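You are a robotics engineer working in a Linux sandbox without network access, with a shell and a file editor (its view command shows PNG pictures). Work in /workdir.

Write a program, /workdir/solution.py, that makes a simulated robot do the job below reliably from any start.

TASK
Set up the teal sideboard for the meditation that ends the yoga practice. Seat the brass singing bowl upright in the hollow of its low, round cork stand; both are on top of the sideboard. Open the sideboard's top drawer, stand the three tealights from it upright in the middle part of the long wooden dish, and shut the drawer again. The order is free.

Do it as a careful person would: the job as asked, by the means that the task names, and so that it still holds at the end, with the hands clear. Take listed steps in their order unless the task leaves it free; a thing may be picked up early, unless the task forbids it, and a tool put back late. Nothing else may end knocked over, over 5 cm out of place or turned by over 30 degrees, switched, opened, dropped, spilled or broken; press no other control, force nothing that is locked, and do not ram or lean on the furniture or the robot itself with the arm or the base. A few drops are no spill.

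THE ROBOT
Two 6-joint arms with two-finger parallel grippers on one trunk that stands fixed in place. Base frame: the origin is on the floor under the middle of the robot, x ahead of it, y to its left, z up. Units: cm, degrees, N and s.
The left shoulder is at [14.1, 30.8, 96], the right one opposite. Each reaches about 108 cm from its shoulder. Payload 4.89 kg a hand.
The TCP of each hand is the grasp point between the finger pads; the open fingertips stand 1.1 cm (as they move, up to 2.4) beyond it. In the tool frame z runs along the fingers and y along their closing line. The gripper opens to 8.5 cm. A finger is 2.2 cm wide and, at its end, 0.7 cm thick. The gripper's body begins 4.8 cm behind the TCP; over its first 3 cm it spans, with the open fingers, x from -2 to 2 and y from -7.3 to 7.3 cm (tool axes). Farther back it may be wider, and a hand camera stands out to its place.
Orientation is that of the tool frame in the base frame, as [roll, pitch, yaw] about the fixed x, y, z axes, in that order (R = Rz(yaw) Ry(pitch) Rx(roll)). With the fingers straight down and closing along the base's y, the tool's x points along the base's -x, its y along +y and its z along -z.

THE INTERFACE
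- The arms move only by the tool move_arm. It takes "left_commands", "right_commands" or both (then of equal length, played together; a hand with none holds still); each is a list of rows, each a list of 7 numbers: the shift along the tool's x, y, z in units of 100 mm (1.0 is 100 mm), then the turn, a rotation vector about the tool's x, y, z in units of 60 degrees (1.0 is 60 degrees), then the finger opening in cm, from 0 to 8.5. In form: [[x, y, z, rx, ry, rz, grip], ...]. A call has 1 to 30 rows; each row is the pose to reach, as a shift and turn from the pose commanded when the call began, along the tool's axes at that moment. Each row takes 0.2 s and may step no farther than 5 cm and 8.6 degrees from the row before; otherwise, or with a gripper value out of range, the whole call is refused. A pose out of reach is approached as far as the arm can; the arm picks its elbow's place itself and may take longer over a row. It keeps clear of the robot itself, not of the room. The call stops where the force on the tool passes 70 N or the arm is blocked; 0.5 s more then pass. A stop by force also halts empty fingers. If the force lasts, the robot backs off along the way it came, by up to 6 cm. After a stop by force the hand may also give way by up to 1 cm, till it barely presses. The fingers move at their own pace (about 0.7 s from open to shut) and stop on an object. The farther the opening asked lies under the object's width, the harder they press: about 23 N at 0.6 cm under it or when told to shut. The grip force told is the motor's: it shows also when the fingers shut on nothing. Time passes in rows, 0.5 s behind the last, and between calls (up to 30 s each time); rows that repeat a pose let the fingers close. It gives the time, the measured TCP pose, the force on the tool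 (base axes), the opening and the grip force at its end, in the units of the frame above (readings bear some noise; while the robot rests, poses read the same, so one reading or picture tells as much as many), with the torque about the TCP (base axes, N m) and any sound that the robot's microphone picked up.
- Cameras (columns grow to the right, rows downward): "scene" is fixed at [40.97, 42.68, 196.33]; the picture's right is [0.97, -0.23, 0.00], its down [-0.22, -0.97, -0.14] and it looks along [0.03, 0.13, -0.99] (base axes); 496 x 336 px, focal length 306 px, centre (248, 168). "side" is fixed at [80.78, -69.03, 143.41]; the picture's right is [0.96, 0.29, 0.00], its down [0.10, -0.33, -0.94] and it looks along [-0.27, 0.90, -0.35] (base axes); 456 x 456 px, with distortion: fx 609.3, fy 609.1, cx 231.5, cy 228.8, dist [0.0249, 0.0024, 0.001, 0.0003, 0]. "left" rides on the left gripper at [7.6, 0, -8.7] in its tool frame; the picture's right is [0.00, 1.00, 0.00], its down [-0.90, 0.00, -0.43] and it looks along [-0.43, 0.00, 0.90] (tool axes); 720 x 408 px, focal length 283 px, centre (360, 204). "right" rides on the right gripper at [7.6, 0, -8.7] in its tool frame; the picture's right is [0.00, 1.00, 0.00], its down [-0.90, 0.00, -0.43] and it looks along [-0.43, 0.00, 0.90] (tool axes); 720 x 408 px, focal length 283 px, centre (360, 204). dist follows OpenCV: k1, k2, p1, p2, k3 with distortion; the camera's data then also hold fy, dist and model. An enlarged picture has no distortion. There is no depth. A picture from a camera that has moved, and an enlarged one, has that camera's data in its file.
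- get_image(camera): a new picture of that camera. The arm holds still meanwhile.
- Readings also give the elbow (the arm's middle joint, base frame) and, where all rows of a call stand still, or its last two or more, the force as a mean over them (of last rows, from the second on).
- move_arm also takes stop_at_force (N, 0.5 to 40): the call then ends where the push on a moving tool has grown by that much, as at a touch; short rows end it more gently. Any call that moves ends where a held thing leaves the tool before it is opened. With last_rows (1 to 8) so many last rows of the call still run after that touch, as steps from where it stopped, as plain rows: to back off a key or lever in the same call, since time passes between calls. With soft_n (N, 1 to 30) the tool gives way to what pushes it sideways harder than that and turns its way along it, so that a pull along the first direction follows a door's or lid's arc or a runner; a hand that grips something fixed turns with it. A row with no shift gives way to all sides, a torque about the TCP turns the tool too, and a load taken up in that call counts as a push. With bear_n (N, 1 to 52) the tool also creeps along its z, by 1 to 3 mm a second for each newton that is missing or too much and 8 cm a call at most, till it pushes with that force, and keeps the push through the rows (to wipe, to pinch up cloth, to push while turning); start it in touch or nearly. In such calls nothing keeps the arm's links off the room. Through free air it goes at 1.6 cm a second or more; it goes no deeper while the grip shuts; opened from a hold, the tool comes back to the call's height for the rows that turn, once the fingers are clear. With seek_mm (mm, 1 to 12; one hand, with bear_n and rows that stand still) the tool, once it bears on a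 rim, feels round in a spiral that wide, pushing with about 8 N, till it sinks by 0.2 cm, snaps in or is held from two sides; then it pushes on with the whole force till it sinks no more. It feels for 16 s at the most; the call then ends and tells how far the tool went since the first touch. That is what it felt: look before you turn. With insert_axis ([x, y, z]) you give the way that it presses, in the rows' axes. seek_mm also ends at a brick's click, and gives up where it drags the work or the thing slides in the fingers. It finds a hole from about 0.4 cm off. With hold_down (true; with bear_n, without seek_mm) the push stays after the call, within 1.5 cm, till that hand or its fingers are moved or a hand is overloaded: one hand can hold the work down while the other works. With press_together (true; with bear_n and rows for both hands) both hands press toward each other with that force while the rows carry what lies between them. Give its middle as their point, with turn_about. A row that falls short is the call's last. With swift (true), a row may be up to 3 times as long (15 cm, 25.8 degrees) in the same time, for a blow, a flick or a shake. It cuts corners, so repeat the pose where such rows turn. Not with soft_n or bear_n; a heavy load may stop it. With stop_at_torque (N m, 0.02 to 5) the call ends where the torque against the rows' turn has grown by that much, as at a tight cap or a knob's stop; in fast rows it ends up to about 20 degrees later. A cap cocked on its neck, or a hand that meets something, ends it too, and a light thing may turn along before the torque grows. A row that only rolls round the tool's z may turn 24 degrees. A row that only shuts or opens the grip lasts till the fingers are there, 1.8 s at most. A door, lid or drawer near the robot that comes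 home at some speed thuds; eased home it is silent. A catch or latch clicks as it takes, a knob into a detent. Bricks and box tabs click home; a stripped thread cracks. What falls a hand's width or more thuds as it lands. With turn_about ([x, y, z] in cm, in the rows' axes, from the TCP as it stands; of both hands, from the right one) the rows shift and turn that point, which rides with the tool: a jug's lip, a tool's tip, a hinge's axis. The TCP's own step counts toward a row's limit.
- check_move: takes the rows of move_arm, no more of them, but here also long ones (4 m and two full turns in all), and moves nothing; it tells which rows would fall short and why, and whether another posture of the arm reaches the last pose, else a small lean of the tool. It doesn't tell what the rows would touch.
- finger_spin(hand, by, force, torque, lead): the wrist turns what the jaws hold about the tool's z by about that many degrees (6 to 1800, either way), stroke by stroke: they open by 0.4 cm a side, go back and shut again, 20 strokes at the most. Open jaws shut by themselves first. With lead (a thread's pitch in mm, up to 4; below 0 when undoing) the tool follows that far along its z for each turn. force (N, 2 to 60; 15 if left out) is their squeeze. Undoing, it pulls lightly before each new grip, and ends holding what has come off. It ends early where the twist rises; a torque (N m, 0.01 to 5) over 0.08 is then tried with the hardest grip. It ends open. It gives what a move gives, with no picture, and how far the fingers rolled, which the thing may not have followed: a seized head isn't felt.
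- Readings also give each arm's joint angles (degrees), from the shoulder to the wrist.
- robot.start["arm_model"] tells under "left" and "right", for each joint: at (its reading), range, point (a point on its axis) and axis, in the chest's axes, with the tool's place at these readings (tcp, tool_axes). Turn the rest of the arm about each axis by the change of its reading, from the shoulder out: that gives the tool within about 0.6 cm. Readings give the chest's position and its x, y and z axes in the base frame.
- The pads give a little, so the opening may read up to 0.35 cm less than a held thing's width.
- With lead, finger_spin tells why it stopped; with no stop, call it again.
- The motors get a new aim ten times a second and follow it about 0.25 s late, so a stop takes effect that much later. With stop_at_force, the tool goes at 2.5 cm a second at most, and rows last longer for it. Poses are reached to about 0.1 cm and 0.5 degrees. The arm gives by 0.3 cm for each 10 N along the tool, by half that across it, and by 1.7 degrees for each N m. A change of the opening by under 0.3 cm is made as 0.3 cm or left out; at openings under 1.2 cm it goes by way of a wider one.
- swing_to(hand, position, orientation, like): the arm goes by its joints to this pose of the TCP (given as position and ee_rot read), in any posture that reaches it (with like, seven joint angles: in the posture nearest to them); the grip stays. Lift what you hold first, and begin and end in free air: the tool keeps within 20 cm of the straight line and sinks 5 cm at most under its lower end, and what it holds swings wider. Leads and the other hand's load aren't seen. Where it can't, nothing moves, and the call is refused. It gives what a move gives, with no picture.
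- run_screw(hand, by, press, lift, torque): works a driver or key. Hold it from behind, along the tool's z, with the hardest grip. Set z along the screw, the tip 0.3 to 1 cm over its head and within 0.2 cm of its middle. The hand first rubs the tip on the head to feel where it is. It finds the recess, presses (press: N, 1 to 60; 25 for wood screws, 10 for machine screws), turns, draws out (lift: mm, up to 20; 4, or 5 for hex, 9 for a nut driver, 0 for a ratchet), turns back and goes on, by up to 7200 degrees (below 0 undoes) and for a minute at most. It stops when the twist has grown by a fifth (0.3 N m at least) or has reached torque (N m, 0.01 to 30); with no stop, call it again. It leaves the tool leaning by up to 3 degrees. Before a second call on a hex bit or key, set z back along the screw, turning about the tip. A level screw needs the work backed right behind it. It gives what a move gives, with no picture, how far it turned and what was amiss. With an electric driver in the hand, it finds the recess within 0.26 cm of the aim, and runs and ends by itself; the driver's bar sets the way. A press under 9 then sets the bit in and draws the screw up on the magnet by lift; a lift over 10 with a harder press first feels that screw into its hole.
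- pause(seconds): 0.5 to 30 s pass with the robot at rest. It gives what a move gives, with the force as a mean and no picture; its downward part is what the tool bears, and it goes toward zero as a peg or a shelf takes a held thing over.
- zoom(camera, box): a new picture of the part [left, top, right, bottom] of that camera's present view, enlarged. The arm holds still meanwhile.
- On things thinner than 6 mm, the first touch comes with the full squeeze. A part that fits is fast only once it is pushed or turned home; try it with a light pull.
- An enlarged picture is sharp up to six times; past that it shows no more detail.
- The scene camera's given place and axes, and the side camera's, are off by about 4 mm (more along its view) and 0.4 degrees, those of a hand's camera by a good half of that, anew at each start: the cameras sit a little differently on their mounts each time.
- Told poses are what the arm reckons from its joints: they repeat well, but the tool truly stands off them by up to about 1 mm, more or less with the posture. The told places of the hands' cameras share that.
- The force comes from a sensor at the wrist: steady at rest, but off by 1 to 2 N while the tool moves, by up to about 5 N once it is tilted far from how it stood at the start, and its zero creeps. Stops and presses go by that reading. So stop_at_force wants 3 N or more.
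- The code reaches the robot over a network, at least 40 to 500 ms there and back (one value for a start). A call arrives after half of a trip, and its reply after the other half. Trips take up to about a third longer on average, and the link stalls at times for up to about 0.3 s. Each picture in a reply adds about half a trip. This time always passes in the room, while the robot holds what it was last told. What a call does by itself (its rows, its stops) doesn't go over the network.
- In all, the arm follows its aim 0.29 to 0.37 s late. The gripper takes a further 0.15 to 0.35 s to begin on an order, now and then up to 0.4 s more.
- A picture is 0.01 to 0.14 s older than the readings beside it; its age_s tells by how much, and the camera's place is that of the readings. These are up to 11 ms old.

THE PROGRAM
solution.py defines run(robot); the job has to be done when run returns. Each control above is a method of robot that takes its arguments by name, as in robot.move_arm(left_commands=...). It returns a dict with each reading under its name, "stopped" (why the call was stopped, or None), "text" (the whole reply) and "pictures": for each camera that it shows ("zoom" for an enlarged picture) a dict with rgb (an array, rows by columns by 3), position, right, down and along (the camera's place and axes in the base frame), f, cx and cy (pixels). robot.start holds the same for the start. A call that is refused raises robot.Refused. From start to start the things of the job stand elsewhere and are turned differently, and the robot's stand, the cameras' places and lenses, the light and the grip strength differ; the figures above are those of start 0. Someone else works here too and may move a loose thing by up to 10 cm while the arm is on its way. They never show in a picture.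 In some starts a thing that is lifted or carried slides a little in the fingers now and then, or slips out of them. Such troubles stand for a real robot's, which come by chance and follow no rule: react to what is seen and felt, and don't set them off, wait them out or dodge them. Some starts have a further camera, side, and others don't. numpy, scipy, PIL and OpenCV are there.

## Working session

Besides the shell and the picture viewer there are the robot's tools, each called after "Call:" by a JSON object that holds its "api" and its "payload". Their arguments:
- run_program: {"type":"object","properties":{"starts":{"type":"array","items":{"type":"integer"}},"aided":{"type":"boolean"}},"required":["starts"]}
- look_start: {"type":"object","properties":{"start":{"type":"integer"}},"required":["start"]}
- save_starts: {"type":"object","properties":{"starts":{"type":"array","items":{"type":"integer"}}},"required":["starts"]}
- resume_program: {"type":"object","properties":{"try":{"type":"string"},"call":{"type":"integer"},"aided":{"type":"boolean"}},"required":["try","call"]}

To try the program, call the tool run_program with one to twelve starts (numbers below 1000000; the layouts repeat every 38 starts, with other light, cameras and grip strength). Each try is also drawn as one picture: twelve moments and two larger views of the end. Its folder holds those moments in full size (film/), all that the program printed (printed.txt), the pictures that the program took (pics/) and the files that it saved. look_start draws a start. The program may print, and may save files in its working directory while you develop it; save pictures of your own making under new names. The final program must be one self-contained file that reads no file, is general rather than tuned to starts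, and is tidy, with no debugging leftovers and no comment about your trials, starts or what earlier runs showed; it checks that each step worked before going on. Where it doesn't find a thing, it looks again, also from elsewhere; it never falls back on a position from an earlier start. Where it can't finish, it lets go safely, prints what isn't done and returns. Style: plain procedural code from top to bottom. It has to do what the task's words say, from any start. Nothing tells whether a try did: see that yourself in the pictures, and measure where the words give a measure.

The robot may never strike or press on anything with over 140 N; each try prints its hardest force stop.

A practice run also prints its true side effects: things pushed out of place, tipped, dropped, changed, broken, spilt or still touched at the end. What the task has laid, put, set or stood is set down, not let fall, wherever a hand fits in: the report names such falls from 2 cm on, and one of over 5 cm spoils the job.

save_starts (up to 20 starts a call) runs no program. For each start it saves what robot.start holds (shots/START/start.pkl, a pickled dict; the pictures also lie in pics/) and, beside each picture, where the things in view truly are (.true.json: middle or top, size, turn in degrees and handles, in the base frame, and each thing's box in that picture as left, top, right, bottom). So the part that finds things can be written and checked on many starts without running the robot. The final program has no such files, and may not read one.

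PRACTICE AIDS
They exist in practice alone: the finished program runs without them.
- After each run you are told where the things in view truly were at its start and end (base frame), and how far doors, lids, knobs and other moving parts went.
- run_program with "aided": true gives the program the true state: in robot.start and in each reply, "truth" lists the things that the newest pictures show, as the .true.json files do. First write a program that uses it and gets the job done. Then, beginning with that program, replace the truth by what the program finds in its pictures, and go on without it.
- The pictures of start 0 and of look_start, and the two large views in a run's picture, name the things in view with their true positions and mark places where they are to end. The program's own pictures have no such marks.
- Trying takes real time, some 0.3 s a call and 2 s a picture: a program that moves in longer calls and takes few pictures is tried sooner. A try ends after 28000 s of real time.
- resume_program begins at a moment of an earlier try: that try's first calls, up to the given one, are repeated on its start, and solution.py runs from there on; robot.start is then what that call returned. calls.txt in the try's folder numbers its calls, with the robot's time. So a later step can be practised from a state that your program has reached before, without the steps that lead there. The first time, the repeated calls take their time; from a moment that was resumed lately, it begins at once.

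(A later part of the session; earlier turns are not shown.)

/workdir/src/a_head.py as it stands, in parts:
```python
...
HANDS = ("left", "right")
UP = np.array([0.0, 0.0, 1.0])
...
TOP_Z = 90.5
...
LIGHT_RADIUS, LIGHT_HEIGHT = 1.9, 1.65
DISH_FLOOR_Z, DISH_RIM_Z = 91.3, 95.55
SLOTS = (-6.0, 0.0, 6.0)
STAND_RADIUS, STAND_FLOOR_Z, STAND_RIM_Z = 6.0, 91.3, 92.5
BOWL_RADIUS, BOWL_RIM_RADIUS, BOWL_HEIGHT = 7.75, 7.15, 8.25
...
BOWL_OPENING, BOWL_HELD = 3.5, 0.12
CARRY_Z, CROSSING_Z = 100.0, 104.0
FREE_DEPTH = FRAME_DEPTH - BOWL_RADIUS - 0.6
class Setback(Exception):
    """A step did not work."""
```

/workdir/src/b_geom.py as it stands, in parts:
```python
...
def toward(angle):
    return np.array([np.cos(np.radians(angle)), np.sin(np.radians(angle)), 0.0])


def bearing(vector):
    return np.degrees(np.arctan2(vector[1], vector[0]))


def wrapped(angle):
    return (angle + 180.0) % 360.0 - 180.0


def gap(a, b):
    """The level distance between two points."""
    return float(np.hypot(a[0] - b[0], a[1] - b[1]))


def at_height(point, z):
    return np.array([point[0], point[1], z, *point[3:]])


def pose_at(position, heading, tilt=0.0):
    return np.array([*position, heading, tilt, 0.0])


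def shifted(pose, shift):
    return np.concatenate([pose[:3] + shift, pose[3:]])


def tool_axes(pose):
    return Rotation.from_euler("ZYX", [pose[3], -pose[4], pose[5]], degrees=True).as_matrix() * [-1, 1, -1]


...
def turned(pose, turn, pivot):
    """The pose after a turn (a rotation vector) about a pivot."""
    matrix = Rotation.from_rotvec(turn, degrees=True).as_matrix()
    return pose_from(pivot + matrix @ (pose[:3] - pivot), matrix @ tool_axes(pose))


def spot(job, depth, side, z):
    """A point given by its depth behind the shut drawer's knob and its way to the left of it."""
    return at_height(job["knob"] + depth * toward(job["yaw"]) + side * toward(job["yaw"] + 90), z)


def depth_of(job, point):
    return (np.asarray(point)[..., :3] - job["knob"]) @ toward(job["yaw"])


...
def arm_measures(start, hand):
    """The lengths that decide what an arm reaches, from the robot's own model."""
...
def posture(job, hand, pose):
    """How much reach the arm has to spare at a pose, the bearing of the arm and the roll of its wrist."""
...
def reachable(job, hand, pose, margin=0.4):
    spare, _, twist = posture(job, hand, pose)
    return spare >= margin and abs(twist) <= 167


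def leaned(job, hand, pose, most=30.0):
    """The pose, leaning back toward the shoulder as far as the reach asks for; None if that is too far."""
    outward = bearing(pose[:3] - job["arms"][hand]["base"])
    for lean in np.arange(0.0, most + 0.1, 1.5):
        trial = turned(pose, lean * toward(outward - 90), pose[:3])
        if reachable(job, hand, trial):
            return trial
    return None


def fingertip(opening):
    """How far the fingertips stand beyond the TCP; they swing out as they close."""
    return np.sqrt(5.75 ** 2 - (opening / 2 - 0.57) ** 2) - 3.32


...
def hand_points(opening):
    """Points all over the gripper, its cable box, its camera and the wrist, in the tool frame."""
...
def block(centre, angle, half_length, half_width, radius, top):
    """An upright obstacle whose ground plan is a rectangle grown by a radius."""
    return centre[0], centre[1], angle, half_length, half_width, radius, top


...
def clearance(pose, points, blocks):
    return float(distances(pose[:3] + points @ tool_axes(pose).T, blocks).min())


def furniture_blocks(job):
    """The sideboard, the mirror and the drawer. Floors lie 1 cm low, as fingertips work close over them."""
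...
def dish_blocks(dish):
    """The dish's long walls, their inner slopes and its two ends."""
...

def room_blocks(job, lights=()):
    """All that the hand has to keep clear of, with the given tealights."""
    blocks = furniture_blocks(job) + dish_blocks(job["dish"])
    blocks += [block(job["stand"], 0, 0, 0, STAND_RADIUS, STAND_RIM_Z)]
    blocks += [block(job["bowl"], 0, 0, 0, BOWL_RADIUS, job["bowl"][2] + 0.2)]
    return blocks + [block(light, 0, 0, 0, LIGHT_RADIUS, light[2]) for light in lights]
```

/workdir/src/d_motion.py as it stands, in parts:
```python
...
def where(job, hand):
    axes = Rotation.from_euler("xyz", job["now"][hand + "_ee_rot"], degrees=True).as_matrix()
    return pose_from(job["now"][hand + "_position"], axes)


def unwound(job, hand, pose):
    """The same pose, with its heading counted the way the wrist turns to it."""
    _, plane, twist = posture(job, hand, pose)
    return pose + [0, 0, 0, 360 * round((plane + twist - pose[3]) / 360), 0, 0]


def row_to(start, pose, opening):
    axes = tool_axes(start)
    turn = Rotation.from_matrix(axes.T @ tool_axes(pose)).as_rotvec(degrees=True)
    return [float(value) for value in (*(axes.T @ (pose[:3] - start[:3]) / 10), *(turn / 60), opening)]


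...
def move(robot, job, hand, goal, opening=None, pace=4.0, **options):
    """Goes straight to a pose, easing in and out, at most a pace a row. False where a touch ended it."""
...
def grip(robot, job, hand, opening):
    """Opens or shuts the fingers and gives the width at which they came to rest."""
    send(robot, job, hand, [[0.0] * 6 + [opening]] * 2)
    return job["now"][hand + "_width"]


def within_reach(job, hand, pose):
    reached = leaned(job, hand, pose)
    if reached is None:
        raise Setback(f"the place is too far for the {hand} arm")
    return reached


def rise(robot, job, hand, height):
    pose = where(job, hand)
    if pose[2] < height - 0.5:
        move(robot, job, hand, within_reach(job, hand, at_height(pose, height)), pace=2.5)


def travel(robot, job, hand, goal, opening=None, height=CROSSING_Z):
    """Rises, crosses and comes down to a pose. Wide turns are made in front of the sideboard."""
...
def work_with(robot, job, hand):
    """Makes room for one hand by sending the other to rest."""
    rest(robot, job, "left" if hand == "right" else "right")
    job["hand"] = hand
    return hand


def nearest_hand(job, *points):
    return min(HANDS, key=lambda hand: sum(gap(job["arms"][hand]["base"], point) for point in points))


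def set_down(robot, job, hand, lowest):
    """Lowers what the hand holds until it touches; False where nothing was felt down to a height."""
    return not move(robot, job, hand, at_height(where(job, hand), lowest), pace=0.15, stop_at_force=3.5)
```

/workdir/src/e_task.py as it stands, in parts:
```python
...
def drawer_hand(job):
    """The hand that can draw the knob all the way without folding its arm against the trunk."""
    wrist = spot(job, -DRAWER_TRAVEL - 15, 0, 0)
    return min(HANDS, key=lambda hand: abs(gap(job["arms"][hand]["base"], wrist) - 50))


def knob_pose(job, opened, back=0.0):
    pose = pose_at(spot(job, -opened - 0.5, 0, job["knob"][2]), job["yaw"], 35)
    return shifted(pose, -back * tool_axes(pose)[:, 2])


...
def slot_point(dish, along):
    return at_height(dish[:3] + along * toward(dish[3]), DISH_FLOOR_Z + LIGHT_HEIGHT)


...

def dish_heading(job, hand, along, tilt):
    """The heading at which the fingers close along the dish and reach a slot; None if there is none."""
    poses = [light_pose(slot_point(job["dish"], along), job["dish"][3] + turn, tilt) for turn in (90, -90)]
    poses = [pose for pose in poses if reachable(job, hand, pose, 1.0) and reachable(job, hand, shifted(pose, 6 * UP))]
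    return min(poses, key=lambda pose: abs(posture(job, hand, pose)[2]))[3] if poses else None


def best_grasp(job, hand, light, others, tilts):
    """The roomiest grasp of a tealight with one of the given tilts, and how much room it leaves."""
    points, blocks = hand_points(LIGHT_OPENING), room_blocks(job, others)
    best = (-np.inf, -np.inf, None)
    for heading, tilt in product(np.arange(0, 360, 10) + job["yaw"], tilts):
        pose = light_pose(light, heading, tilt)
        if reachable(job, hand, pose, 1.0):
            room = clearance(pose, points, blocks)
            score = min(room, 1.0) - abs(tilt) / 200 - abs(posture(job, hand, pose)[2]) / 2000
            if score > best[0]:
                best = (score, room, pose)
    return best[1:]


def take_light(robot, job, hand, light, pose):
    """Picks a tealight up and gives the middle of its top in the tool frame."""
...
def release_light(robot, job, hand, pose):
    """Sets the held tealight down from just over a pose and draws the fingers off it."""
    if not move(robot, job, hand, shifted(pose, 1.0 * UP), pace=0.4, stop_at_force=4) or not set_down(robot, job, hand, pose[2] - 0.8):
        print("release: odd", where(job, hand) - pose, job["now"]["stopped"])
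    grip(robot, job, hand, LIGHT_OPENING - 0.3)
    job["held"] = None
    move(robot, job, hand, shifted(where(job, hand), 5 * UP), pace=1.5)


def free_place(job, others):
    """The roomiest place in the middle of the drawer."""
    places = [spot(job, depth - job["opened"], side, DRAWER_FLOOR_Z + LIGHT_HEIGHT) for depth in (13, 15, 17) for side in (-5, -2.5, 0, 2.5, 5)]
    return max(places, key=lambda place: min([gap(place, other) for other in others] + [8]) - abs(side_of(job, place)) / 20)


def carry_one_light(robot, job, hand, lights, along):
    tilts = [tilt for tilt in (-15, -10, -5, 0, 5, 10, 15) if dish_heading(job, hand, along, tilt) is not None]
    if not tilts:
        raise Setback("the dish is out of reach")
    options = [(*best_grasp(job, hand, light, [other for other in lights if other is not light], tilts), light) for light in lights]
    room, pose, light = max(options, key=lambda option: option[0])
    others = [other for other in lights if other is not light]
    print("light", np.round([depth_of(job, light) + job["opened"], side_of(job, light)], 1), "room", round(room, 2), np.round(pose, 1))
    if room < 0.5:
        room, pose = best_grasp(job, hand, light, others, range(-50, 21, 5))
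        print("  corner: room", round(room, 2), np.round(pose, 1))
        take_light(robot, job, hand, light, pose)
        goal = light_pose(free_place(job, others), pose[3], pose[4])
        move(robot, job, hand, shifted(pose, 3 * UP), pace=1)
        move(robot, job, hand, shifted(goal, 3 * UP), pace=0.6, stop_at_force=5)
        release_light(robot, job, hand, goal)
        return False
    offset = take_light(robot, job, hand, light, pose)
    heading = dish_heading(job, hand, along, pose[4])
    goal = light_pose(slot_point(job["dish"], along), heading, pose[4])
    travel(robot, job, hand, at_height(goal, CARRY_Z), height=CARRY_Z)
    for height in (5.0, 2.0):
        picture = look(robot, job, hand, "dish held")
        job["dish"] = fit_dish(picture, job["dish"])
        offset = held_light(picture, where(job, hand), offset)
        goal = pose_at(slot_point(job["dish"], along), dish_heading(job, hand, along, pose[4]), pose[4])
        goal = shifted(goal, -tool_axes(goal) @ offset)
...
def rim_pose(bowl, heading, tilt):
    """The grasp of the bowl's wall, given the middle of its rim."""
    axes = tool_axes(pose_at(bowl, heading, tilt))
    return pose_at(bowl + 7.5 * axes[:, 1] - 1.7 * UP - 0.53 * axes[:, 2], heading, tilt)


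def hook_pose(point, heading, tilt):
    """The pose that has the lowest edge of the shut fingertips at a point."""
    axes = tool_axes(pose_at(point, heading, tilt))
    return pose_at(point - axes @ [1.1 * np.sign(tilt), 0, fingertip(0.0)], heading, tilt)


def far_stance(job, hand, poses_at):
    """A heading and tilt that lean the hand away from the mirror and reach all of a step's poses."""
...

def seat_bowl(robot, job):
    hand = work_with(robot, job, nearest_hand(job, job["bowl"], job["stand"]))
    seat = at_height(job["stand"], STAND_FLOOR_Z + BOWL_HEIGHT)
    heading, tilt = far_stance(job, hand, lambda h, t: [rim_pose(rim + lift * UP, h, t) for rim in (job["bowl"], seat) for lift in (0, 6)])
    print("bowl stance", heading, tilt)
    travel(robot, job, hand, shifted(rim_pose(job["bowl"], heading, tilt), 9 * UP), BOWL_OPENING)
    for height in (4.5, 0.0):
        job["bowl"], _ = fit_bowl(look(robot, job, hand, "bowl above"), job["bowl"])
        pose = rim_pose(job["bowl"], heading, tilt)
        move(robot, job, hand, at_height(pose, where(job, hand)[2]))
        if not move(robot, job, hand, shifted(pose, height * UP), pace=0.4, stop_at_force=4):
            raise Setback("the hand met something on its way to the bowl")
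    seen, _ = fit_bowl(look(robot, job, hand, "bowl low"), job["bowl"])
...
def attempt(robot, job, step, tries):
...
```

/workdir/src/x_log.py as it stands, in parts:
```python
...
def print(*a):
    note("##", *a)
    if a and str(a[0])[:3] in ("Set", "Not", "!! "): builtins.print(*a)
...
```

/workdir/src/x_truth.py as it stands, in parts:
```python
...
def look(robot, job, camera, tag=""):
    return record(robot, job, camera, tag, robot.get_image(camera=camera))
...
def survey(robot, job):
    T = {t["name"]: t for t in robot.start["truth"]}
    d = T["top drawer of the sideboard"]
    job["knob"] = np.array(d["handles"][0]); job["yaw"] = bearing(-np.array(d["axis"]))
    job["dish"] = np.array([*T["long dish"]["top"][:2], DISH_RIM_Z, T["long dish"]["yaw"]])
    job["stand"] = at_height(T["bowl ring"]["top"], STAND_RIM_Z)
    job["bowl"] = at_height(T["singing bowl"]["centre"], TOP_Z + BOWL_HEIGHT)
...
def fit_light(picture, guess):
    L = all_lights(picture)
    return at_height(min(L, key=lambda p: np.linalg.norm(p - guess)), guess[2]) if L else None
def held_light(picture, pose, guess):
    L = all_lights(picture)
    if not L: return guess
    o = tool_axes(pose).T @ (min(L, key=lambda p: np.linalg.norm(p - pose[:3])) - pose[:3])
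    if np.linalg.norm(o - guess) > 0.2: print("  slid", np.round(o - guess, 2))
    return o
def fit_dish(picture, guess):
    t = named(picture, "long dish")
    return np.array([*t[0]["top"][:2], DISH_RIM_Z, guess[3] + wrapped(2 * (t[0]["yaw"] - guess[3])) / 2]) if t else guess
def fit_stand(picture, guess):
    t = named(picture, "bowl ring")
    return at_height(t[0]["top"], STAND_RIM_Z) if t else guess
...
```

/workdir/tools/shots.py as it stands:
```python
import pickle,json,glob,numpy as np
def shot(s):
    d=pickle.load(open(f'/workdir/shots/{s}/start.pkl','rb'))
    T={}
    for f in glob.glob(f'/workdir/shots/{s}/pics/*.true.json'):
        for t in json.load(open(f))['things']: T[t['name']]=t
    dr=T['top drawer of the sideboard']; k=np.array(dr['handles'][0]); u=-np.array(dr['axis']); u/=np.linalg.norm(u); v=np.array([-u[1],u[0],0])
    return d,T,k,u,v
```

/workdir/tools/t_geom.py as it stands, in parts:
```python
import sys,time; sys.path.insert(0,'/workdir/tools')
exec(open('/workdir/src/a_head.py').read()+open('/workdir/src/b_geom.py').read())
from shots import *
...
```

```bash
cd /workdir; python3 -c "
import sys; sys.path.insert(0,'tools')
from shots import *
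for s in range(38):
    d,T,k,u,v=shot(s)
    f=lambda p:'(%.1f,%.1f)'%((np.array(p)-k)@u,(np.array(p)-k)@v)
    print(s,k[:2].tolist(),'st',f(T['bowl ring']['top']),'bo',f(T['singing bowl']['centre']),'di',f(T['long dish']['top']),int(T['long dish']['yaw']-np.degrees(np.arctan2(u[1],u[0]))),end=' | ' if s%2==0 else '\n')
"; cat > src/x_probe.py <<'EOF'

def run(robot):
    job = {"now": robot.start, "arms": {hand: arm_measures(robot.start, hand) for hand in HANDS},
           "opening": dict.fromkeys(HANDS, 8.5), "hand": "left", "held": None, "opened": 0.0, "slots": [SLOTS[0], SLOTS[2], SLOTS[1]]}
    survey(robot, job)
    hand = work_with(robot, job, "left")
    out = -toward(job["yaw"])
    travel(robot, job, hand, hook_pose(at_height(job["stand"], 95), 150, -30), 0.0)
    for r, s, o, t in ((0, 0, 0, -30), (0, -10, 0, -30), (0, -10, 3, -30), (0, -10, 0, -15), (0, 0, 0, -15), (0, 6.5, 0, -15), (0, 5.1, 0, -15), (0, 4, 0, -15), (0, 3, 0, -15)):
        p = hook_pose(at_height(job["stand"] + r * out + s * toward(90), 94.2), 150 if t == -30 else 100, t)
        move(robot, job, hand, p, o)
        set_down(robot, job, hand, p[2] - 4.2)
        w = where(job, hand)
        builtins.print(r, s, o, t, "edge z", round(94.2 + w[2] - p[2], 2), job["now"]["left_ft_force"], job["now"]["left_moment"])
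        move(robot, job, hand, p)
    grip(robot, job, hand, 3.5)
    attempt(robot, job, seat_bowl, 1)
EOF
cat src/a_head.py src/b_geom.py src/d_motion.py src/e_task.py src/x_log.py src/x_truth.py src/x_probe.py > solution.py
```

```text
0 [59.5, 38.3] st (32.3,20.7) bo (19.8,41.0) di (14.1,10.5) -90 | 1 [59.2, -15.0] st (29.6,23.2) bo (19.8,41.0) di (14.0,10.5) -90
2 [64.2, -10.0] st (32.1,22.1) bo (23.8,42.3) di (14.0,10.5) -90 | 3 [64.2, -10.0] st (29.9,19.4) bo (28.2,40.1) di (14.0,10.5) -90
4 [64.2, -10.0] st (29.0,21.4) bo (27.2,41.0) di (14.0,10.5) -90 | 5 [64.2, -10.0] st (28.9,22.0) bo (27.6,41.2) di (14.0,10.5) -90
6 [59.2, -10.0] st (30.0,16.0) bo (27.9,39.6) di (14.0,10.5) -90 | 7 [59.2, -15.0] st (28.3,22.9) bo (19.8,41.0) di (14.0,10.5) -90
8 [59.2, -15.0] st (30.3,22.2) bo (21.6,40.8) di (14.0,10.5) -90 | 9 [59.2, -15.0] st (31.7,14.4) bo (29.9,42.1) di (14.0,10.5) -90
10 [69.2, -15.0] st (28.9,22.0) bo (29.4,41.8) di (14.0,10.5) -90 | 11 [59.2, -15.0] st (27.8,12.6) bo (21.2,40.9) di (14.0,10.5) -90
12 [69.2, -15.0] st (27.3,18.0) bo (29.6,37.5) di (14.0,10.5) -90 | 13 [59.2, -20.0] st (30.6,21.1) bo (29.8,40.7) di (10.5,13.6) -86
14 [59.2, -10.0] st (31.3,23.2) bo (25.5,41.4) di (14.0,10.5) -90 | 15 [64.2, -20.0] st (28.9,22.5) bo (19.8,41.0) di (14.0,10.5) -90
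16 [59.2, -10.0] st (31.6,24.2) bo (27.4,41.4) di (14.0,10.5) -90 | 17 [69.2, -10.0] st (30.2,25.4) bo (18.5,40.8) di (14.0,10.5) -90
18 [69.2, -15.0] st (29.1,22.4) bo (23.2,39.9) di (15.8,7.4) -1 | 19 [64.2, -10.0] st (32.2,15.8) bo (27.8,39.3) di (14.0,10.5) -90
20 [64.2, -15.0] st (29.4,13.9) bo (28.1,42.7) di (14.0,10.5) -90 | 21 [64.2, -15.0] st (31.1,19.0) bo (25.6,42.8) di (12.4,14.5) 90
22 [59.2, -15.0] st (29.4,19.5) bo (21.4,39.7) di (14.0,10.5) -90 | 23 [64.2, -10.0] st (28.9,20.7) bo (19.8,41.0) di (14.0,10.5) -90
24 [59.2, -10.0] st (28.1,12.8) bo (30.7,37.5) di (14.0,10.5) -90 | 25 [59.2, -15.0] st (27.3,18.0) bo (21.2,39.1) di (14.0,10.5) -90
26 [59.2, -20.0] st (28.7,19.5) bo (28.8,40.9) di (14.0,10.5) -90 | 27 [64.2, -15.0] st (31.0,22.3) bo (29.8,39.1) di (14.0,10.5) -90
28 [64.2, -20.0] st (30.4,20.9) bo (19.8,41.0) di (12.3,13.6) 90 | 29 [59.2, -10.0] st (30.0,21.7) bo (19.8,41.0) di (14.0,10.5) -90
30 [69.2, -10.0] st (30.4,21.6) bo (25.1,43.1) di (14.0,10.5) -90 | 31 [59.5, 38.3] st (30.2,23.0) bo (19.8,41.0) di (14.0,10.5) -90
32 [64.2, -20.0] st (32.1,22.7) bo (21.1,41.8) di (14.0,10.5) -90 | 33 [64.2, -10.0] st (27.3,18.0) bo (28.4,40.2) di (11.0,12.8) 95
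34 [69.2, -20.0] st (31.3,23.2) bo (24.0,42.5) di (14.0,10.5) -90 | 35 [64.2, -10.0] st (27.2,25.4) bo (19.8,41.0) di (16.8,8.7) -11
36 [59.2, -20.0] st (30.5,21.8) bo (23.1,42.2) di (14.0,10.5) -90 | 37 [64.2, -10.0] st (29.8,17.2) bo (29.0,36.0) di (14.0,10.5) -90
```

Call:
{"api": "run_program", "payload": {"starts": [25], "aided": true}}

```text
start 25: the program crashed; ended at 4 s after 1 calls; force stops 0; side effects: none; picture: runs/014_start25/film.png
truly, at the start (base frame, cm): singing bowl middle [80.4, 24.1, 94.7], turned 174.0 degrees; bowl ring top [86.5, 3.0, 91.3], turned -90.0 degrees; top drawer of the sideboard middle [73.1, -15.0, 78.3], slid to 0.0 (shut 0.0, open 24.0); long dish top [73.2, -4.5, 91.3], turned -90.0 degrees; lace runner middle [64.8, -17.3, 90.5], its own corners [[60.4, 36.9, 90.6], [59.9, -71.0, 90.6], [68.4, -71.5, 90.6], [68.8, 36.5, 90.6]], 100% lying open; round white shell middle [72.0, -39.8, 99.9], turned -165.0 degrees; candle glass middle [76.2, -29.2, 98.0], turned -90.0 degrees; pale blue candle middle [76.2, -29.2, 96.6], turned -90.0 degrees; small wooden plinth middle [72.5, -39.2, 93.6], turned -100.0 degrees; long wooden dish middle [73.2, -4.5, 93.0], turned -90.0 degrees; sailboat picture in the dark frame middle [88.5, -47.0, 107.8], turned -97.0 degrees
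truly, at the end (base frame, cm): singing bowl middle [80.4, 24.1, 94.7], turned 174.0 degrees; bowl ring top [86.5, 3.0, 91.3], turned -90.0 degrees; top drawer of the sideboard middle [73.1, -15.0, 78.3], slid to 0.0 (shut 0.0, open 24.0); long dish top [73.2, -4.5, 91.3], turned -90.0 degrees; white conch shell middle [72.7, -60.3, 96.8], turned -145.0 degrees; round white shell middle [72.0, -39.8, 99.9], turned -165.0 degrees
truly, parts that move: top drawer of the sideboard slides from 0 (shut) to 240 (open) mm: 0 at the start, 0 to 0 on the way, 0 at the end
Traceback (most recent call last):
  File "solution.py", line 730, in run
    travel(robot, job, hand, hook_pose(at_height(job["stand"], 95), 150, -30), 0.0)
    ~~~~~~^^^^^^^^^^^^^^^^^^^^^^^^^^^^^^^^^^^^^^^^^^^^^^^^^^^^^^^^^^^^^^^^^^^^^^^^^
  File "solution.py", line 297, in travel
    start, over = where(job, hand), within_reach(job, hand, at_height(goal, max(goal[2], height)))
                                    ~~~~~~~~~~~~^^^^^^^^^^^^^^^^^^^^^^^^^^^^^^^^^^^^^^^^^^^^^^^^^^
  File "solution.py", line 284, in within_reach
    raise Setback(f"the place is too far for the {hand} arm")
<run_path>.Setback: the place is too far for the left arm
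```

```bash
cd /workdir; sed -i 's/95), 150, -30)/95), 130, -30)/; s/150 if t == -30 else 100/130 if t == -30 else 110/; s/(0, -10, 0, -30), (0, -10, 3, -30), (0, -10, 0, -15)/(0, 9, 0, -30), (0, 9, 3, -30), (0, 9, 0, -15)/' src/x_probe.py; cat src/a_head.py src/b_geom.py src/d_motion.py src/e_task.py src/x_log.py src/x_truth.py src/x_probe.py > solution.py; sed -i 's/(0, 9, /(-2, 9, /g' solution.py
```

```text
(no output)
```

Call:
{"api": "run_program", "payload": {"starts": [25], "aided": true}}

```text
start 25: the program ran to its end; ended at 133 s after 55 calls; force stops 0; side effects: none; picture: runs/015_start25/film.png
truly, at the start (base frame, cm): singing bowl middle [80.4, 24.1, 94.7], turned 174.0 degrees; bowl ring top [86.5, 3.0, 91.3], turned -90.0 degrees; top drawer of the sideboard middle [73.1, -15.0, 78.3], slid to 0.0 (shut 0.0, open 24.0); long dish top [73.2, -4.5, 91.3], turned -90.0 degrees; lace runner middle [64.8, -17.3, 90.5], its own corners [[60.4, 36.9, 90.6], [59.9, -71.0, 90.6], [68.4, -71.5, 90.6], [68.8, 36.5, 90.6]], 100% lying open; round white shell middle [72.0, -39.8, 99.9], turned -165.0 degrees; candle glass middle [76.2, -29.2, 98.0], turned -90.0 degrees; pale blue candle middle [76.2, -29.2, 96.6], turned -90.0 degrees; small wooden plinth middle [72.5, -39.2, 93.6], turned -100.0 degrees; long wooden dish middle [73.2, -4.5, 93.0], turned -90.0 degrees; sailboat picture in the dark frame middle [88.5, -47.0, 107.8], turned -97.0 degrees
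truly, at the end (base frame, cm): singing bowl middle [86.5, 3.0, 95.7], turned -178.0 degrees; bowl ring top [86.5, 3.0, 91.3], turned -90.0 degrees; top drawer of the sideboard middle [73.1, -15.0, 78.3], slid to 0.0 (shut 0.0, open 24.0); long dish top [73.2, -4.5, 91.3], turned -90.0 degrees; long wooden dish middle [73.2, -4.5, 93.0], turned -90.0 degrees; cork bowl stand middle [86.5, 3.0, 91.5], turned -90.0 degrees; lace runner middle [64.8, -17.3, 90.5], its own corners [[60.4, 36.9, 90.6], [59.9, -71.0, 90.6], [68.4, -71.5, 90.6], [68.8, 36.5, 90.6]], 100% lying open; candle glass middle [76.2, -29.2, 98.0], turned -90.0 degrees; pale blue candle middle [76.2, -29.2, 96.6], turned -90.0 degrees; white conch shell middle [72.7, -60.3, 96.8], turned -145.0 degrees; round white shell middle [72.0, -39.8, 99.9], turned -165.0 degrees; small wooden plinth middle [72.5, -39.2, 93.6], turned -100.0 degrees; sailboat picture in the dark frame middle [88.5, -47.0, 107.8], turned -97.0 degrees; second drawer of the sideboard middle [73.1, -15.0, 64.6], slid to 0.0 (shut 0.0, open 24.0)
truly, parts that move: top drawer of the sideboard slides from 0 (shut) to 240 (open) mm: 0 at the start, 0 to 0 on the way, 0 at the end; second drawer of the sideboard slides from 0 (shut) to 240 (open) mm: 0 at the start, 0 to 0 on the way, 0 at the end
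0 0 0 -30 edge z 92.6 [0.3, 0.3, 0.6] [-0.11, -0.03, 0.03]
-2 9 0 -30 edge z 91.29 [0.6, 1.0, -0.7] [-0.12, 0.05, -0.03]
-2 9 3 -30 edge z 91.26 [0.4, 0.7, 0.7] [-0.04, 0.14, 0.0]
-2 9 0 -15 edge z 90.58 [1.5, -0.1, 1.1] [0.01, 0.15, 0.0]
0 0 0 -15 edge z 92.59 [0.6, 0.1, 1.5] [-0.03, 0.06, 0.01]
0 6.5 0 -15 edge z 92.24 [0.6, 0.3, 1.5] [0.04, 0.18, -0.02]
0 5.1 0 -15 edge z 92.48 [0.2, 0.6, 0.9] [-0.04, 0.11, 0.0]
0 4 0 -15 edge z 92.62 [1.0, 0.5, 1.1] [-0.07, 0.1, 0.01]
0 3 0 -15 edge z 92.61 [1.4, 0.3, 1.3] [-0.09, 0.14, 0.0]
```

```bash
cd /workdir; cat > src/x_probe.py <<'EOF'

def run(robot):
    job = {"now": robot.start, "arms": {hand: arm_measures(robot.start, hand) for hand in HANDS},
           "opening": dict.fromkeys(HANDS, 8.5), "hand": "left", "held": None, "opened": 0.0, "slots": [SLOTS[0], SLOTS[2], SLOTS[1]]}
    survey(robot, job)
    hand = work_with(robot, job, "left")
    out = -toward(job["yaw"])
    H, T = 130, -30
    travel(robot, job, hand, hook_pose(at_height(job["stand"] + 2 * out, 95), H, T), 0.0)
    for way, opts in ((2, dict(bear_n=4)), (2, dict(bear_n=8)), (-2, dict(bear_n=4)), (1.5, {})):
        p = hook_pose(at_height(job["stand"] + 2 * out, 93.5), H, T)
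        move(robot, job, hand, p)
        set_down(robot, job, hand, p[2] - 2)
        if not opts: move(robot, job, hand, shifted(where(job, hand), -0.2 * UP))
        a = where(job, hand)
        move(robot, job, hand, shifted(a, way * out), pace=0.3, **opts)
        b = where(job, hand); F = job["now"]["left_ft_force"]
        move(robot, job, hand, shifted(b, 2 * UP))
        s = fit_stand(look(robot, job, hand, "stand"), job["stand"])
        builtins.print(way, opts, "hand", np.round(b - a, 2), "stand", np.round(s - job["stand"], 2), F)
        job["stand"] = s
EOF
cat src/a_head.py src/b_geom.py src/d_motion.py src/e_task.py src/x_log.py src/x_truth.py src/x_probe.py > solution.py
```

```text
(no output)
```

Call:
{"api": "run_program", "payload": {"starts": [9], "aided": true}}

```text
start 9: the program ran to its end; ended at 51 s after 25 calls; force stops 0; side effects: none; picture: runs/016_start9/film.png
truly, at the start (base frame, cm): singing bowl middle [89.1, 27.1, 94.7], turned 12.0 degrees; bowl ring top [90.9, -0.6, 91.3], turned 102.0 degrees; top drawer of the sideboard middle [73.1, -15.0, 78.3], slid to 0.0 (shut 0.0, open 24.0); long dish top [73.2, -4.5, 91.3], turned -90.0 degrees; round white shell middle [72.0, -39.8, 99.9], turned -165.0 degrees; lace runner middle [64.8, -17.3, 90.5], its own corners [[60.4, 36.9, 90.6], [59.9, -71.0, 90.6], [68.4, -71.5, 90.6], [68.8, 36.5, 90.6]], 100% lying open; candle glass middle [76.2, -29.2, 98.0], turned -90.0 degrees; pale blue candle middle [76.2, -29.2, 96.6], turned -90.0 degrees; small wooden plinth middle [72.5, -39.2, 93.6], turned -100.0 degrees; sailboat picture in the dark frame middle [88.5, -47.0, 107.8], turned -97.0 degrees; long wooden dish middle [73.2, -4.5, 93.0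], turned -90.0 degrees
truly, at the end (base frame, cm): singing bowl middle [89.1, 27.1, 94.7], turned 12.0 degrees; bowl ring top [86.7, -1.0, 91.3], turned 102.0 degrees; top drawer of the sideboard middle [73.1, -15.0, 78.3], slid to 0.0 (shut 0.0, open 24.0); long dish top [73.2, -4.5, 91.3], turned -90.0 degrees; cork bowl stand middle [86.7, -1.0, 91.5], turned 102.0 degrees; long wooden dish middle [73.2, -4.5, 93.0], turned -90.0 degrees; lace runner middle [64.8, -17.3, 90.5], its own corners [[60.4, 36.9, 90.6], [59.9, -71.0, 90.6], [68.4, -71.5, 90.6], [68.8, 36.5, 90.6]], 100% lying open; candle glass middle [76.2, -29.2, 98.0], turned -90.0 degrees; pale blue candle middle [76.2, -29.2, 96.6], turned -90.0 degrees; second drawer of the sideboard middle [73.1, -15.0, 64.6], slid to 0.0 (shut 0.0, open 24.0); white conch shell middle [72.7, -60.3, 96.8], turned -145.0 degrees; small wooden plinth middle [72.5, -39.2, 93.6], turned -100.0 degrees; round white shell middle [72.0, -39.8, 99.9], turned -165.0 degrees
truly, parts that move: top drawer of the sideboard slides from 0 (shut) to 240 (open) mm: 0 at the start, 0 to 0 on the way, 0 at the end; second drawer of the sideboard slides from 0 (shut) to 240 (open) mm: 0 at the start, 0 to 0 on the way, 0 at the end
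2 {'bear_n': 4} hand [-1.86 -0.15 -0.04 -0.1  -0.3  -0.2 ] stand [-1.7 -0.2  0. ] [2.2, -1.5, 8.5]
2 {'bear_n': 8} hand [-1.54 -0.21 -0.05 -0.1  -0.5  -0.4 ] stand [-1.7 -0.1  0. ] [3.4, -1.2, 13.2]
-2 {'bear_n': 4} hand [ 2.01  0.02 -0.01  0.    0.    0.  ] stand [ 0.6 -0.1  0. ] [-1.3, -0.9, 3.5]
1.5 {} hand [-1.39  0.06  0.02 -0.1  -0.1  -0.1 ] stand [-1.4  0.   0. ] [1.6, -0.8, 5.7]
```

```bash
cd /workdir; python3 - <<'EOF'
s=open('src/b_geom.py').read()
old=s[s.index('def leaned('):s.index('def fingertip(')]
new='''def leaned(job, hand, pose):
    """The pose, leaning back toward the shoulder as far as the reach asks for."""
    outward = bearing(pose[:3] - job["arms"][hand]["base"])
    for lean in np.arange(0.0, 30.0, 1.5):
        trial = turned(pose, lean * toward(outward - 90), pose[:3])
        if posture(job, hand, trial)[0] >= 0.4:
            break
    return trial


def unwound(job, hand, pose):
    """The same pose, with its heading counted the way the wrist turns to it."""
    _, plane, twist = posture(job, hand, pose)
    return pose + [0, 0, 0, 360 * round((plane + twist - pose[3]) / 360), 0, 0]


def passable(job, hand, poses):
    """Whether the arm reaches all of these poses without unwinding its wrist between them."""
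    return all(reachable(job, hand, pose, 0.8) for pose in poses) and np.ptp([unwound(job, hand, pose)[3] for pose in poses]) < 90


'''
s=s.replace(old,new)
old=s[s.index('def room_blocks('):]
new='''def bowl_blocks(job):
    return [block(job["bowl"], 0, 0, 0, BOWL_RADIUS, job["bowl"][2] + 0.2)]


def room_blocks(job, lights=()):
    """All that the hand has to keep clear of, with the given tealights."""
    blocks = furniture_blocks(job) + dish_blocks(job["dish"]) + bowl_blocks(job)
    blocks += [block(job["stand"], 0, 0, 0, STAND_RADIUS, STAND_RIM_Z - 1)]
    return blocks + [block(light, 0, 0, 0, LIGHT_RADIUS, light[2]) for light in lights]
'''
s=s.replace(old,new)
open('src/b_geom.py','w').write(s)

s=open('src/d_motion.py').read()
s=s.replace(s[s.index('def unwound('):s.index('def row_to(')],'')
s=s.replace(s[s.index('def within_reach('):s.index('def rise(')],'')
s=s.replace('within_reach(','leaned(')
s+='''

def touch_pose(point, heading, tilt):
    """The pose that has the lowest edge of the shut fingertips at a point."""
    axes = tool_axes(pose_at(point, heading, tilt))
    return pose_at(point - axes @ [1.1 * np.sign(tilt), 0, fingertip(0.0)], heading, tilt)


def drag(robot, job, hand, pose, shift):
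    """Presses the shut fingertips lightly on a thing and draws it over its ground."""
    move(robot, job, hand, shifted(pose, 1.0 * UP), pace=0.5, stop_at_force=4)
    if not set_down(robot, job, hand, pose[2] - 0.6) or where(job, hand)[2] > pose[2] + 0.7:
        raise Setback("the fingertips did not come down on the thing to be drawn")
    move(robot, job, hand, shifted(where(job, hand), -0.2 * UP))
    move(robot, job, hand, shifted(where(job, hand), shift), pace=0.4, stop_at_force=12)
    move(robot, job, hand, shifted(where(job, hand), 3 * UP), pace=1.0)
'''
open('src/d_motion.py','w').write(s)

s=open('src/e_task.py').read()
s=s.replace('job["yaw"], 35)\n    return shifted','job["yaw"], 38)\n    return shifted')
old=s[s.index('def free_place('):s.index('def carry_one_light(')]
new='''def draw_light_out(robot, job, hand, light, others):
    """Draws a tealight that stands too near the drawer's walls toward the drawer's middle."""
    places = [spot(job, depth - job["opened"], side, light[2]) for depth in (12, 14, 16, 18) for side in (-5, -2.5, 0, 2.5, 5)]
    way = np.linspace(0.3, 1, 6)[:, None]
    place = max(places, key=lambda place: min([6] + [np.linalg.norm(light + way * (place - light) - other, axis=1).min()
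                                                     for other in others]) - gap(place, light) / 10)
    points, blocks = hand_points(0.0), room_blocks(job, others)
    best = (0.3, None)
    for heading, tilt in product(np.arange(0, 360, 10) + job["yaw"], (-25, -35, -45)):
        poses = [touch_pose(point, heading, tilt) for point in (light, place)]
        if passable(job, hand, poses):
            score = min(1.5, *[clearance(pose, points, blocks) for pose in poses]) - abs(tilt) / 200 - abs(wrapped(heading - bearing(place - light))) / 1000
            best = max(best, (score, poses[0]), key=lambda option: option[0])
    if best[1] is None:
        raise Setback("there is no room for the hand at the tealight")
    pose = best[1]
    print("  draw out", round(best[0], 2), np.round(pose, 1), np.round(place - light, 1))
    travel(robot, job, hand, shifted(pose, 11 * UP), 0.0, CARRY_Z)
    move(robot, job, hand, shifted(pose, 4 * UP), pace=0.6, stop_at_force=5)
    seen = fit_light(look(robot, job, hand, "light drag"), light)
    light = light if seen is None else seen
    drag(robot, job, hand, touch_pose(light, pose[3], pose[4]), place - light)


'''
s=s.replace(old,new)
old=s[s.index('    if room < 0.5:'):s.index('    offset = take_light(')]
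s=s.replace(old,'''    if room < 0.7:
        draw_light_out(robot, job, hand, light, others)
        return False
''')
old=s[s.index('def hook_pose('):s.index('def seat_bowl(')]
new='''def far_stance(job, hand, poses_at, opening, blocks):
    """A heading and tilt that lean the hand away from the mirror and suit all of a step's poses."""
    points = hand_points(opening)
    for turn, tilt in sorted(product(range(-50, 51, 5), range(-20, -46, -5)), key=lambda s: abs(s[0]) / 2 + abs(s[1] + 30)):
        heading = job["yaw"] + 145 + turn
        poses = poses_at(heading, tilt)
        if passable(job, hand, poses) and all(clearance(pose, points, blocks) > 1.0 for pose in poses):
            return heading, tilt
    raise Setback("the place is out of reach")


def stand_stance(job, hand, out):
    def poses_at(heading, tilt):
        pose = touch_pose(job["stand"] + 2 * out, heading, tilt)
        return [pose, shifted(pose, 4 * out), at_height(pose, CROSSING_Z), at_height(shifted(pose, 6 * toward(heading)), CROSSING_Z)]
    return far_stance(job, hand, poses_at, 0.0, furniture_blocks(job) + dish_blocks(job["dish"]) + bowl_blocks(job))


def draw_stand_forward(robot, job):
    """The mirror's frame hangs too low for the seated bowl, so a stand close under it is drawn out."""
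    hand = work_with(robot, job, nearest_hand(job, job["bowl"], job["stand"]))
    out = -toward(job["yaw"])
    heading, tilt = stand_stance(job, hand, out)
    for _ in range(4):
        travel(robot, job, hand, pose_at(at_height(job["stand"] + 8 * toward(heading), CROSSING_Z), heading, tilt), 8.5)
        job["stand"] = fit_stand(look(robot, job, hand, "stand"), job["stand"])
        way = depth_of(job, job["stand"]) - FREE_DEPTH
        print("stand way", round(way, 2), heading, tilt)
        if way < 0.35:
            return
        pose = touch_pose(job["stand"] + 2 * out, heading, tilt)
        travel(robot, job, hand, shifted(pose, 4 * UP), 0.0)
        drag(robot, job, hand, pose, way * out)
        job["stand"] = job["stand"] + way * out
    raise Setback("the stand stays under the mirror's frame")


def bowl_stance(job, hand):
    seat = at_height(job["stand"], STAND_FLOOR_Z + BOWL_HEIGHT)
    return far_stance(job, hand, lambda h, t: [rim_pose(rim + lift * UP, h, t) for rim in (job["bowl"], seat) for lift in (0, 7)],
                      BOWL_OPENING, furniture_blocks(job) + dish_blocks(job["dish"]))


'''
s=s.replace(old,new)
old=s[s.index('    seat = at_height(job["stand"], STAND_FLOOR_Z + BOWL_HEIGHT)\n    heading, tilt = far_stance'):s.index('    print("bowl stance"')]
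s=s.replace(old,'    heading, tilt = bowl_stance(job, hand)\n')
open('src/e_task.py','w').write(s)
EOF
cat > tools/t_feas.py <<'EOF'
import sys; sys.path.insert(0,'/workdir/tools')
exec(''.join(open('/workdir/src/'+f).read() for f in ('a_head.py','b_geom.py','d_motion.py','e_task.py')))
from shots import *
for s in range(38):
    d,T,k,u,v=shot(s)
    job=dict(arms={h:arm_measures(d,h) for h in HANDS},knob=k,yaw=bearing(u),opened=0)
    job["dish"] = np.array([*T["long dish"]["top"][:2], DISH_RIM_Z, T["long dish"]["yaw"]])
    job["stand"] = at_height(T["bowl ring"]["top"], STAND_RIM_Z)
    job["bowl"] = at_height(T["singing bowl"]["centre"], TOP_Z + BOWL_HEIGHT)
    h=nearest_hand(job, spot(job,-12,0,0), job['dish'])
    o=[s,drawer_hand(job)[0],h[0],[''.join('x' if dish_heading(job,h,a,t) is not None else '.' for t in (-15,-10,-5,0,5,10,15)) for a in SLOTS]]
    h=nearest_hand(job,job['bowl'],job['stand']); o.append(h[0])
    try: o.append(stand_stance(job,h,-u))
    except Setback: o.append('NO')
    job['stand']=job['stand']-max(depth_of(job,job['stand'])-FREE_DEPTH,0)*u
    try: o.append(bowl_stance(job,h))
    except Setback: o.append('NO')
    print(*[str(x).replace("np.float64","").replace("'","").replace(" ","") for x in o], end=' | ' if s%2==0 else '\n')
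EOF
python3 tools/t_feas.py
```

```text
0 r l [xxxxxxx,xxxxxxx,xxxxxxx] l ((190.0),-30) ((190.0),-30) | 1 l r [xxxxxxx,xxxxxxx,xxxxxxx] l ((145.0),-30) ((145.0),-30)
2 l r [xxxxxxx,xxxxxxx,xxxxxxx] l ((145.0),-30) ((145.0),-30) | 3 l r [xxxxxxx,xxxxxxx,xxxxxxx] l ((145.0),-30) ((145.0),-30)
4 l r [xxxxxxx,xxxxxxx,xxxxxxx] l ((145.0),-25) ((145.0),-30) | 5 l r [xxxxxxx,xxxxxxx,xxxxxxx] l ((145.0),-25) ((145.0),-30)
6 l r [xxxxxxx,xxxxxxx,xxxxxxx] l ((145.0),-30) ((145.0),-30) | 7 l r [xxxxxxx,xxxxxxx,xxxxxxx] l ((150.0),-20) ((145.0),-30)
8 l r [xxxxxxx,xxxxxxx,xxxxxxx] l ((145.0),-30) ((145.0),-30) | 9 l r [xxxxxxx,xxxxxxx,xxxxxxx] l ((145.0),-30) ((140.0),-30)
10 l r [xxx.xxx,xxxxxxx,xxxxxxx] l ((145.0),-25) ((145.0),-30) | 11 l r [xxxxxxx,xxxxxxx,xxxxxxx] l ((175.0),-20) ((140.0),-30)
12 l r [xxx.xxx,xxxxxxx,xxxxxxx] l NO ((145.0),-30) | 13 l r [xxxxxxx,xxxxxxx,xxxxxxx] l ((145.0),-30) ((140.0),-30)
14 l r [xxxxxxx,xxxxxxx,xxxxxxx] l ((145.0),-30) ((145.0),-30) | 15 l r [xxxxxxx,xxxxxxx,xxxxxxx] l ((145.0),-25) ((145.0),-30)
16 l r [xxxxxxx,xxxxxxx,xxxxxxx] l ((145.0),-30) ((145.0),-30) | 17 l r [xx...xx,xxx.xxx,xxxxxxx] l ((145.0),-30) ((145.0),-30)
18 l r [xxxxxxx,xxxxxxx,.......] l ((145.0),-30) ((145.0),-30) | 19 l r [xxxxxxx,xxxxxxx,xxxxxxx] l ((145.0),-30) ((145.0),-30)
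20 l r [xxxxxxx,xxxxxxx,xxxxxxx] l ((145.0),-30) ((140.0),-30) | 21 l r [xxxxxxx,xxxxxxx,xxxxxxx] l ((145.0),-30) ((145.0),-30)
22 l r [xxxxxxx,xxxxxxx,xxxxxxx] l ((145.0),-30) ((145.0),-30) | 23 l r [xxxxxxx,xxxxxxx,xxxxxxx] l ((145.0),-25) ((145.0),-30)
24 l r [xxxxxxx,xxxxxxx,xxxxxxx] l ((180.0),-25) ((145.0),-30) | 25 l r [xxxxxxx,xxxxxxx,xxxxxxx] l NO ((145.0),-30)
26 l r [xxxxxxx,xxxxxxx,xxxxxxx] l ((145.0),-20) ((140.0),-30) | 27 l r [xxxxxxx,xxxxxxx,xxxxxxx] l ((145.0),-30) ((145.0),-30)
28 l r [xxxxxxx,xxxxxxx,xxxxxxx] l ((145.0),-30) ((140.0),-30) | 29 l r [xxxxxxx,xxxxxxx,xxxxxxx] l ((145.0),-30) ((145.0),-30)
30 l r [xx...xx,xxx.xxx,xxxxxxx] l ((145.0),-30) ((145.0),-30) | 31 r l [xxxxxxx,xxxxxxx,xxxxxxx] l ((190.0),-30) ((190.0),-30)
32 l r [xxxxxxx,xxxxxxx,xxxxxxx] l ((145.0),-30) ((145.0),-30) | 33 l r [xxxxxxx,xxxxxxx,xxxxxxx] l ((145.0),-30) ((145.0),-30)
34 l r [xxxxxxx,xxxxxxx,.xxxxxx] l ((145.0),-35) ((145.0),-30) | 35 l r [xxxxxxx,xxxxxxx,xx...xx] l ((145.0),-25) ((145.0),-30)
36 l r [xxxxxxx,xxxxxxx,xxxxxxx] l ((145.0),-30) ((140.0),-30) | 37 l r [xxxxxxx,xxxxxxx,xxxxxxx] l ((145.0),-30) ((145.0),-30)
```

```bash
cd /workdir; python3 - <<'EOF'
s=open('src/b_geom.py').read()
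old=s[s.index('def leaned('):s.index('def unwound(')]
new='''def lean_for(job, hand, pose, spare=0.4):
    """The turn back toward the shoulder (a rotation vector) that brings a pose within reach."""
    axis = toward(bearing(pose[:3] - job["arms"][hand]["base"]) - 90)
    for lean in np.arange(0.0, 30.0, 1.0):
        if posture(job, hand, turned(pose, lean * axis, pose[:3]))[0] >= spare:
            break
    return lean * axis


def leaned(job, hand, pose):
    return turned(pose, lean_for(job, hand, pose), pose[:3])


'''
s=s.replace(old,new)
open('src/b_geom.py','w').write(s)

s=open('src/e_task.py').read()
old=s[s.index('def dish_heading('):s.index('def best_grasp(')]
new='''def slot_pose(job, hand, along, tilt, offset):
    """The pose that stands a held tealight in a slot, fingers closing along the dish, and the lean that its reach asks for."""
    point, options = slot_point(job["dish"], along), []
    for turn in (90, -90):
        pose = pose_at(point, job["dish"][3] + turn, tilt)
        pose = shifted(pose, -tool_axes(pose) @ offset)
        lean = lean_for(job, hand, shifted(pose, 2 * UP), 0.6)
        pose = turned(pose, lean, point - LIGHT_HEIGHT * UP)
        twist = abs(posture(job, hand, pose)[2])
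        options.append((np.linalg.norm(lean) + (twist / 200 if twist < 165 else 90), pose))
    return min(options, key=lambda option: option[0])[::-1]


'''
s=s.replace(old,new)
s=s.replace('''    tilts = [tilt for tilt in (-15, -10, -5, 0, 5, 10, 15) if dish_heading(job, hand, along, tilt) is not None]
    if not tilts:
        raise Setback("the dish is out of reach")
''','''    leans = {tilt: slot_pose(job, hand, along, tilt, UP)[1] for tilt in range(-15, 16, 5)}
    if min(leans.values()) > 12:
        raise Setback("the dish is out of reach")
    tilts = [tilt for tilt, lean in leans.items() if lean < min(leans.values()) + 2]
''')
old=s[s.index('    heading = dish_heading(job, hand, along, pose[4])'):s.index('    release_light(robot, job, hand, goal)\n    rise')]
new='''    goal, _ = slot_pose(job, hand, along, pose[4], offset)
    travel(robot, job, hand, leaned(job, hand, at_height(goal, CARRY_Z)), height=CARRY_Z)
    for height in (5.0, 2.0):
        picture = look(robot, job, hand, "dish held")
        job["dish"] = fit_dish(picture, job["dish"])
        offset = held_light(picture, where(job, hand), offset)
        goal, _ = slot_pose(job, hand, along, pose[4], offset)
        move(robot, job, hand, leaned(job, hand, shifted(goal, height * UP)), pace=1.5)
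'''
s=s.replace(old,new)
s=s.replace("move(robot, job, hand, shifted(where(job, hand), 5 * UP), pace=1.5)","move(robot, job, hand, shifted(where(job, hand), 2 * UP), pace=1.0)")
old=s[s.index('def stand_stance('):s.index('def seat_bowl(')]
new='''def bowl_stance(job, hand):
    seat = at_height(job["stand"], STAND_FLOOR_Z + BOWL_HEIGHT)
    return far_stance(job, hand, lambda h, t: [rim_pose(rim + lift * UP, h, t) for rim in (job["bowl"], seat) for lift in (0, 7)],
                      BOWL_OPENING, furniture_blocks(job) + dish_blocks(job["dish"]))


def draw_stand_forward(robot, job):
    """The mirror's frame hangs too low for the seated bowl, so a stand close under it is drawn out."""
    hand = work_with(robot, job, nearest_hand(job, job["bowl"], job["stand"]))
    for _ in range(4):
        def view_at(heading, tilt):
            return [pose_at(at_height(job["stand"] + 8 * toward(heading), CROSSING_Z), heading, tilt)]

        def touches_at(heading, tilt):
            pose = touch_pose(job["stand"] - toward(job["yaw"]), heading, tilt)
            return [pose, shifted(pose, shift), at_height(pose, CROSSING_Z), *view_at(heading, tilt)]

        shift = -max(depth_of(job, job["stand"]) - FREE_DEPTH, 0) * toward(job["yaw"])
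        blocks = furniture_blocks(job) + dish_blocks(job["dish"]) + bowl_blocks(job)
        stance = far_stance(job, hand, touches_at, 0.0, blocks)
        travel(robot, job, hand, view_at(*stance)[0], 8.5)
        job["stand"] = fit_stand(look(robot, job, hand, "stand"), job["stand"])
        shift = -max(depth_of(job, job["stand"]) - FREE_DEPTH, 0) * toward(job["yaw"])
        print("stand way", np.round(shift, 2), stance)
        if np.linalg.norm(shift) < 0.35:
            return
        pose = touches_at(*stance)[0]
        travel(robot, job, hand, shifted(pose, 4 * UP), 0.0)
        drag(robot, job, hand, pose, shift)
        job["stand"] = job["stand"] + shift
    raise Setback("the stand stays under the mirror's frame")


'''
s=s.replace(old,new)
open('src/e_task.py','w').write(s)
s=open('tools/t_feas.py').read()
s=s[:s.index("    o=[s,")]+'''    if s in (10,17,18,34,35): print(s,[[round(float(slot_pose(job,h,a,t,UP)[1])) for t in (-15,-10,-5,0,5,10,15)] for a in SLOTS])
'''
open('tools/t_feas2.py','w').write(s)
EOF
python3 tools/t_feas2.py; cat src/a_head.py src/b_geom.py src/d_motion.py src/e_task.py src/x_log.py src/x_truth.py > solution.py
```

```text
10 [[1, 1, 1, 1, 0, 0, 0], [1, 1, 0, 0, 0, 0, 0], [4, 0, 0, 0, 0, 0, 0]]
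17 [[1, 1, 3, 6, 2, 0, 0], [1, 1, 1, 0, 0, 0, 0], [1, 1, 0, 0, 0, 0, 0]]
18 [[0, 0, 0, 0, 0, 0, 0], [1, 0, 0, 0, 0, 0, 0], [3, 4, 6, 7, 5, 3, 2]]
34 [[1, 1, 1, 0, 0, 0, 0], [5, 0, 0, 0, 0, 0, 0], [1, 0, 0, 0, 0, 0, 0]]
35 [[0, 0, 0, 0, 0, 0, 0], [1, 0, 0, 0, 0, 0, 0], [1, 1, 2, 4, 1, 0, 0]]
```

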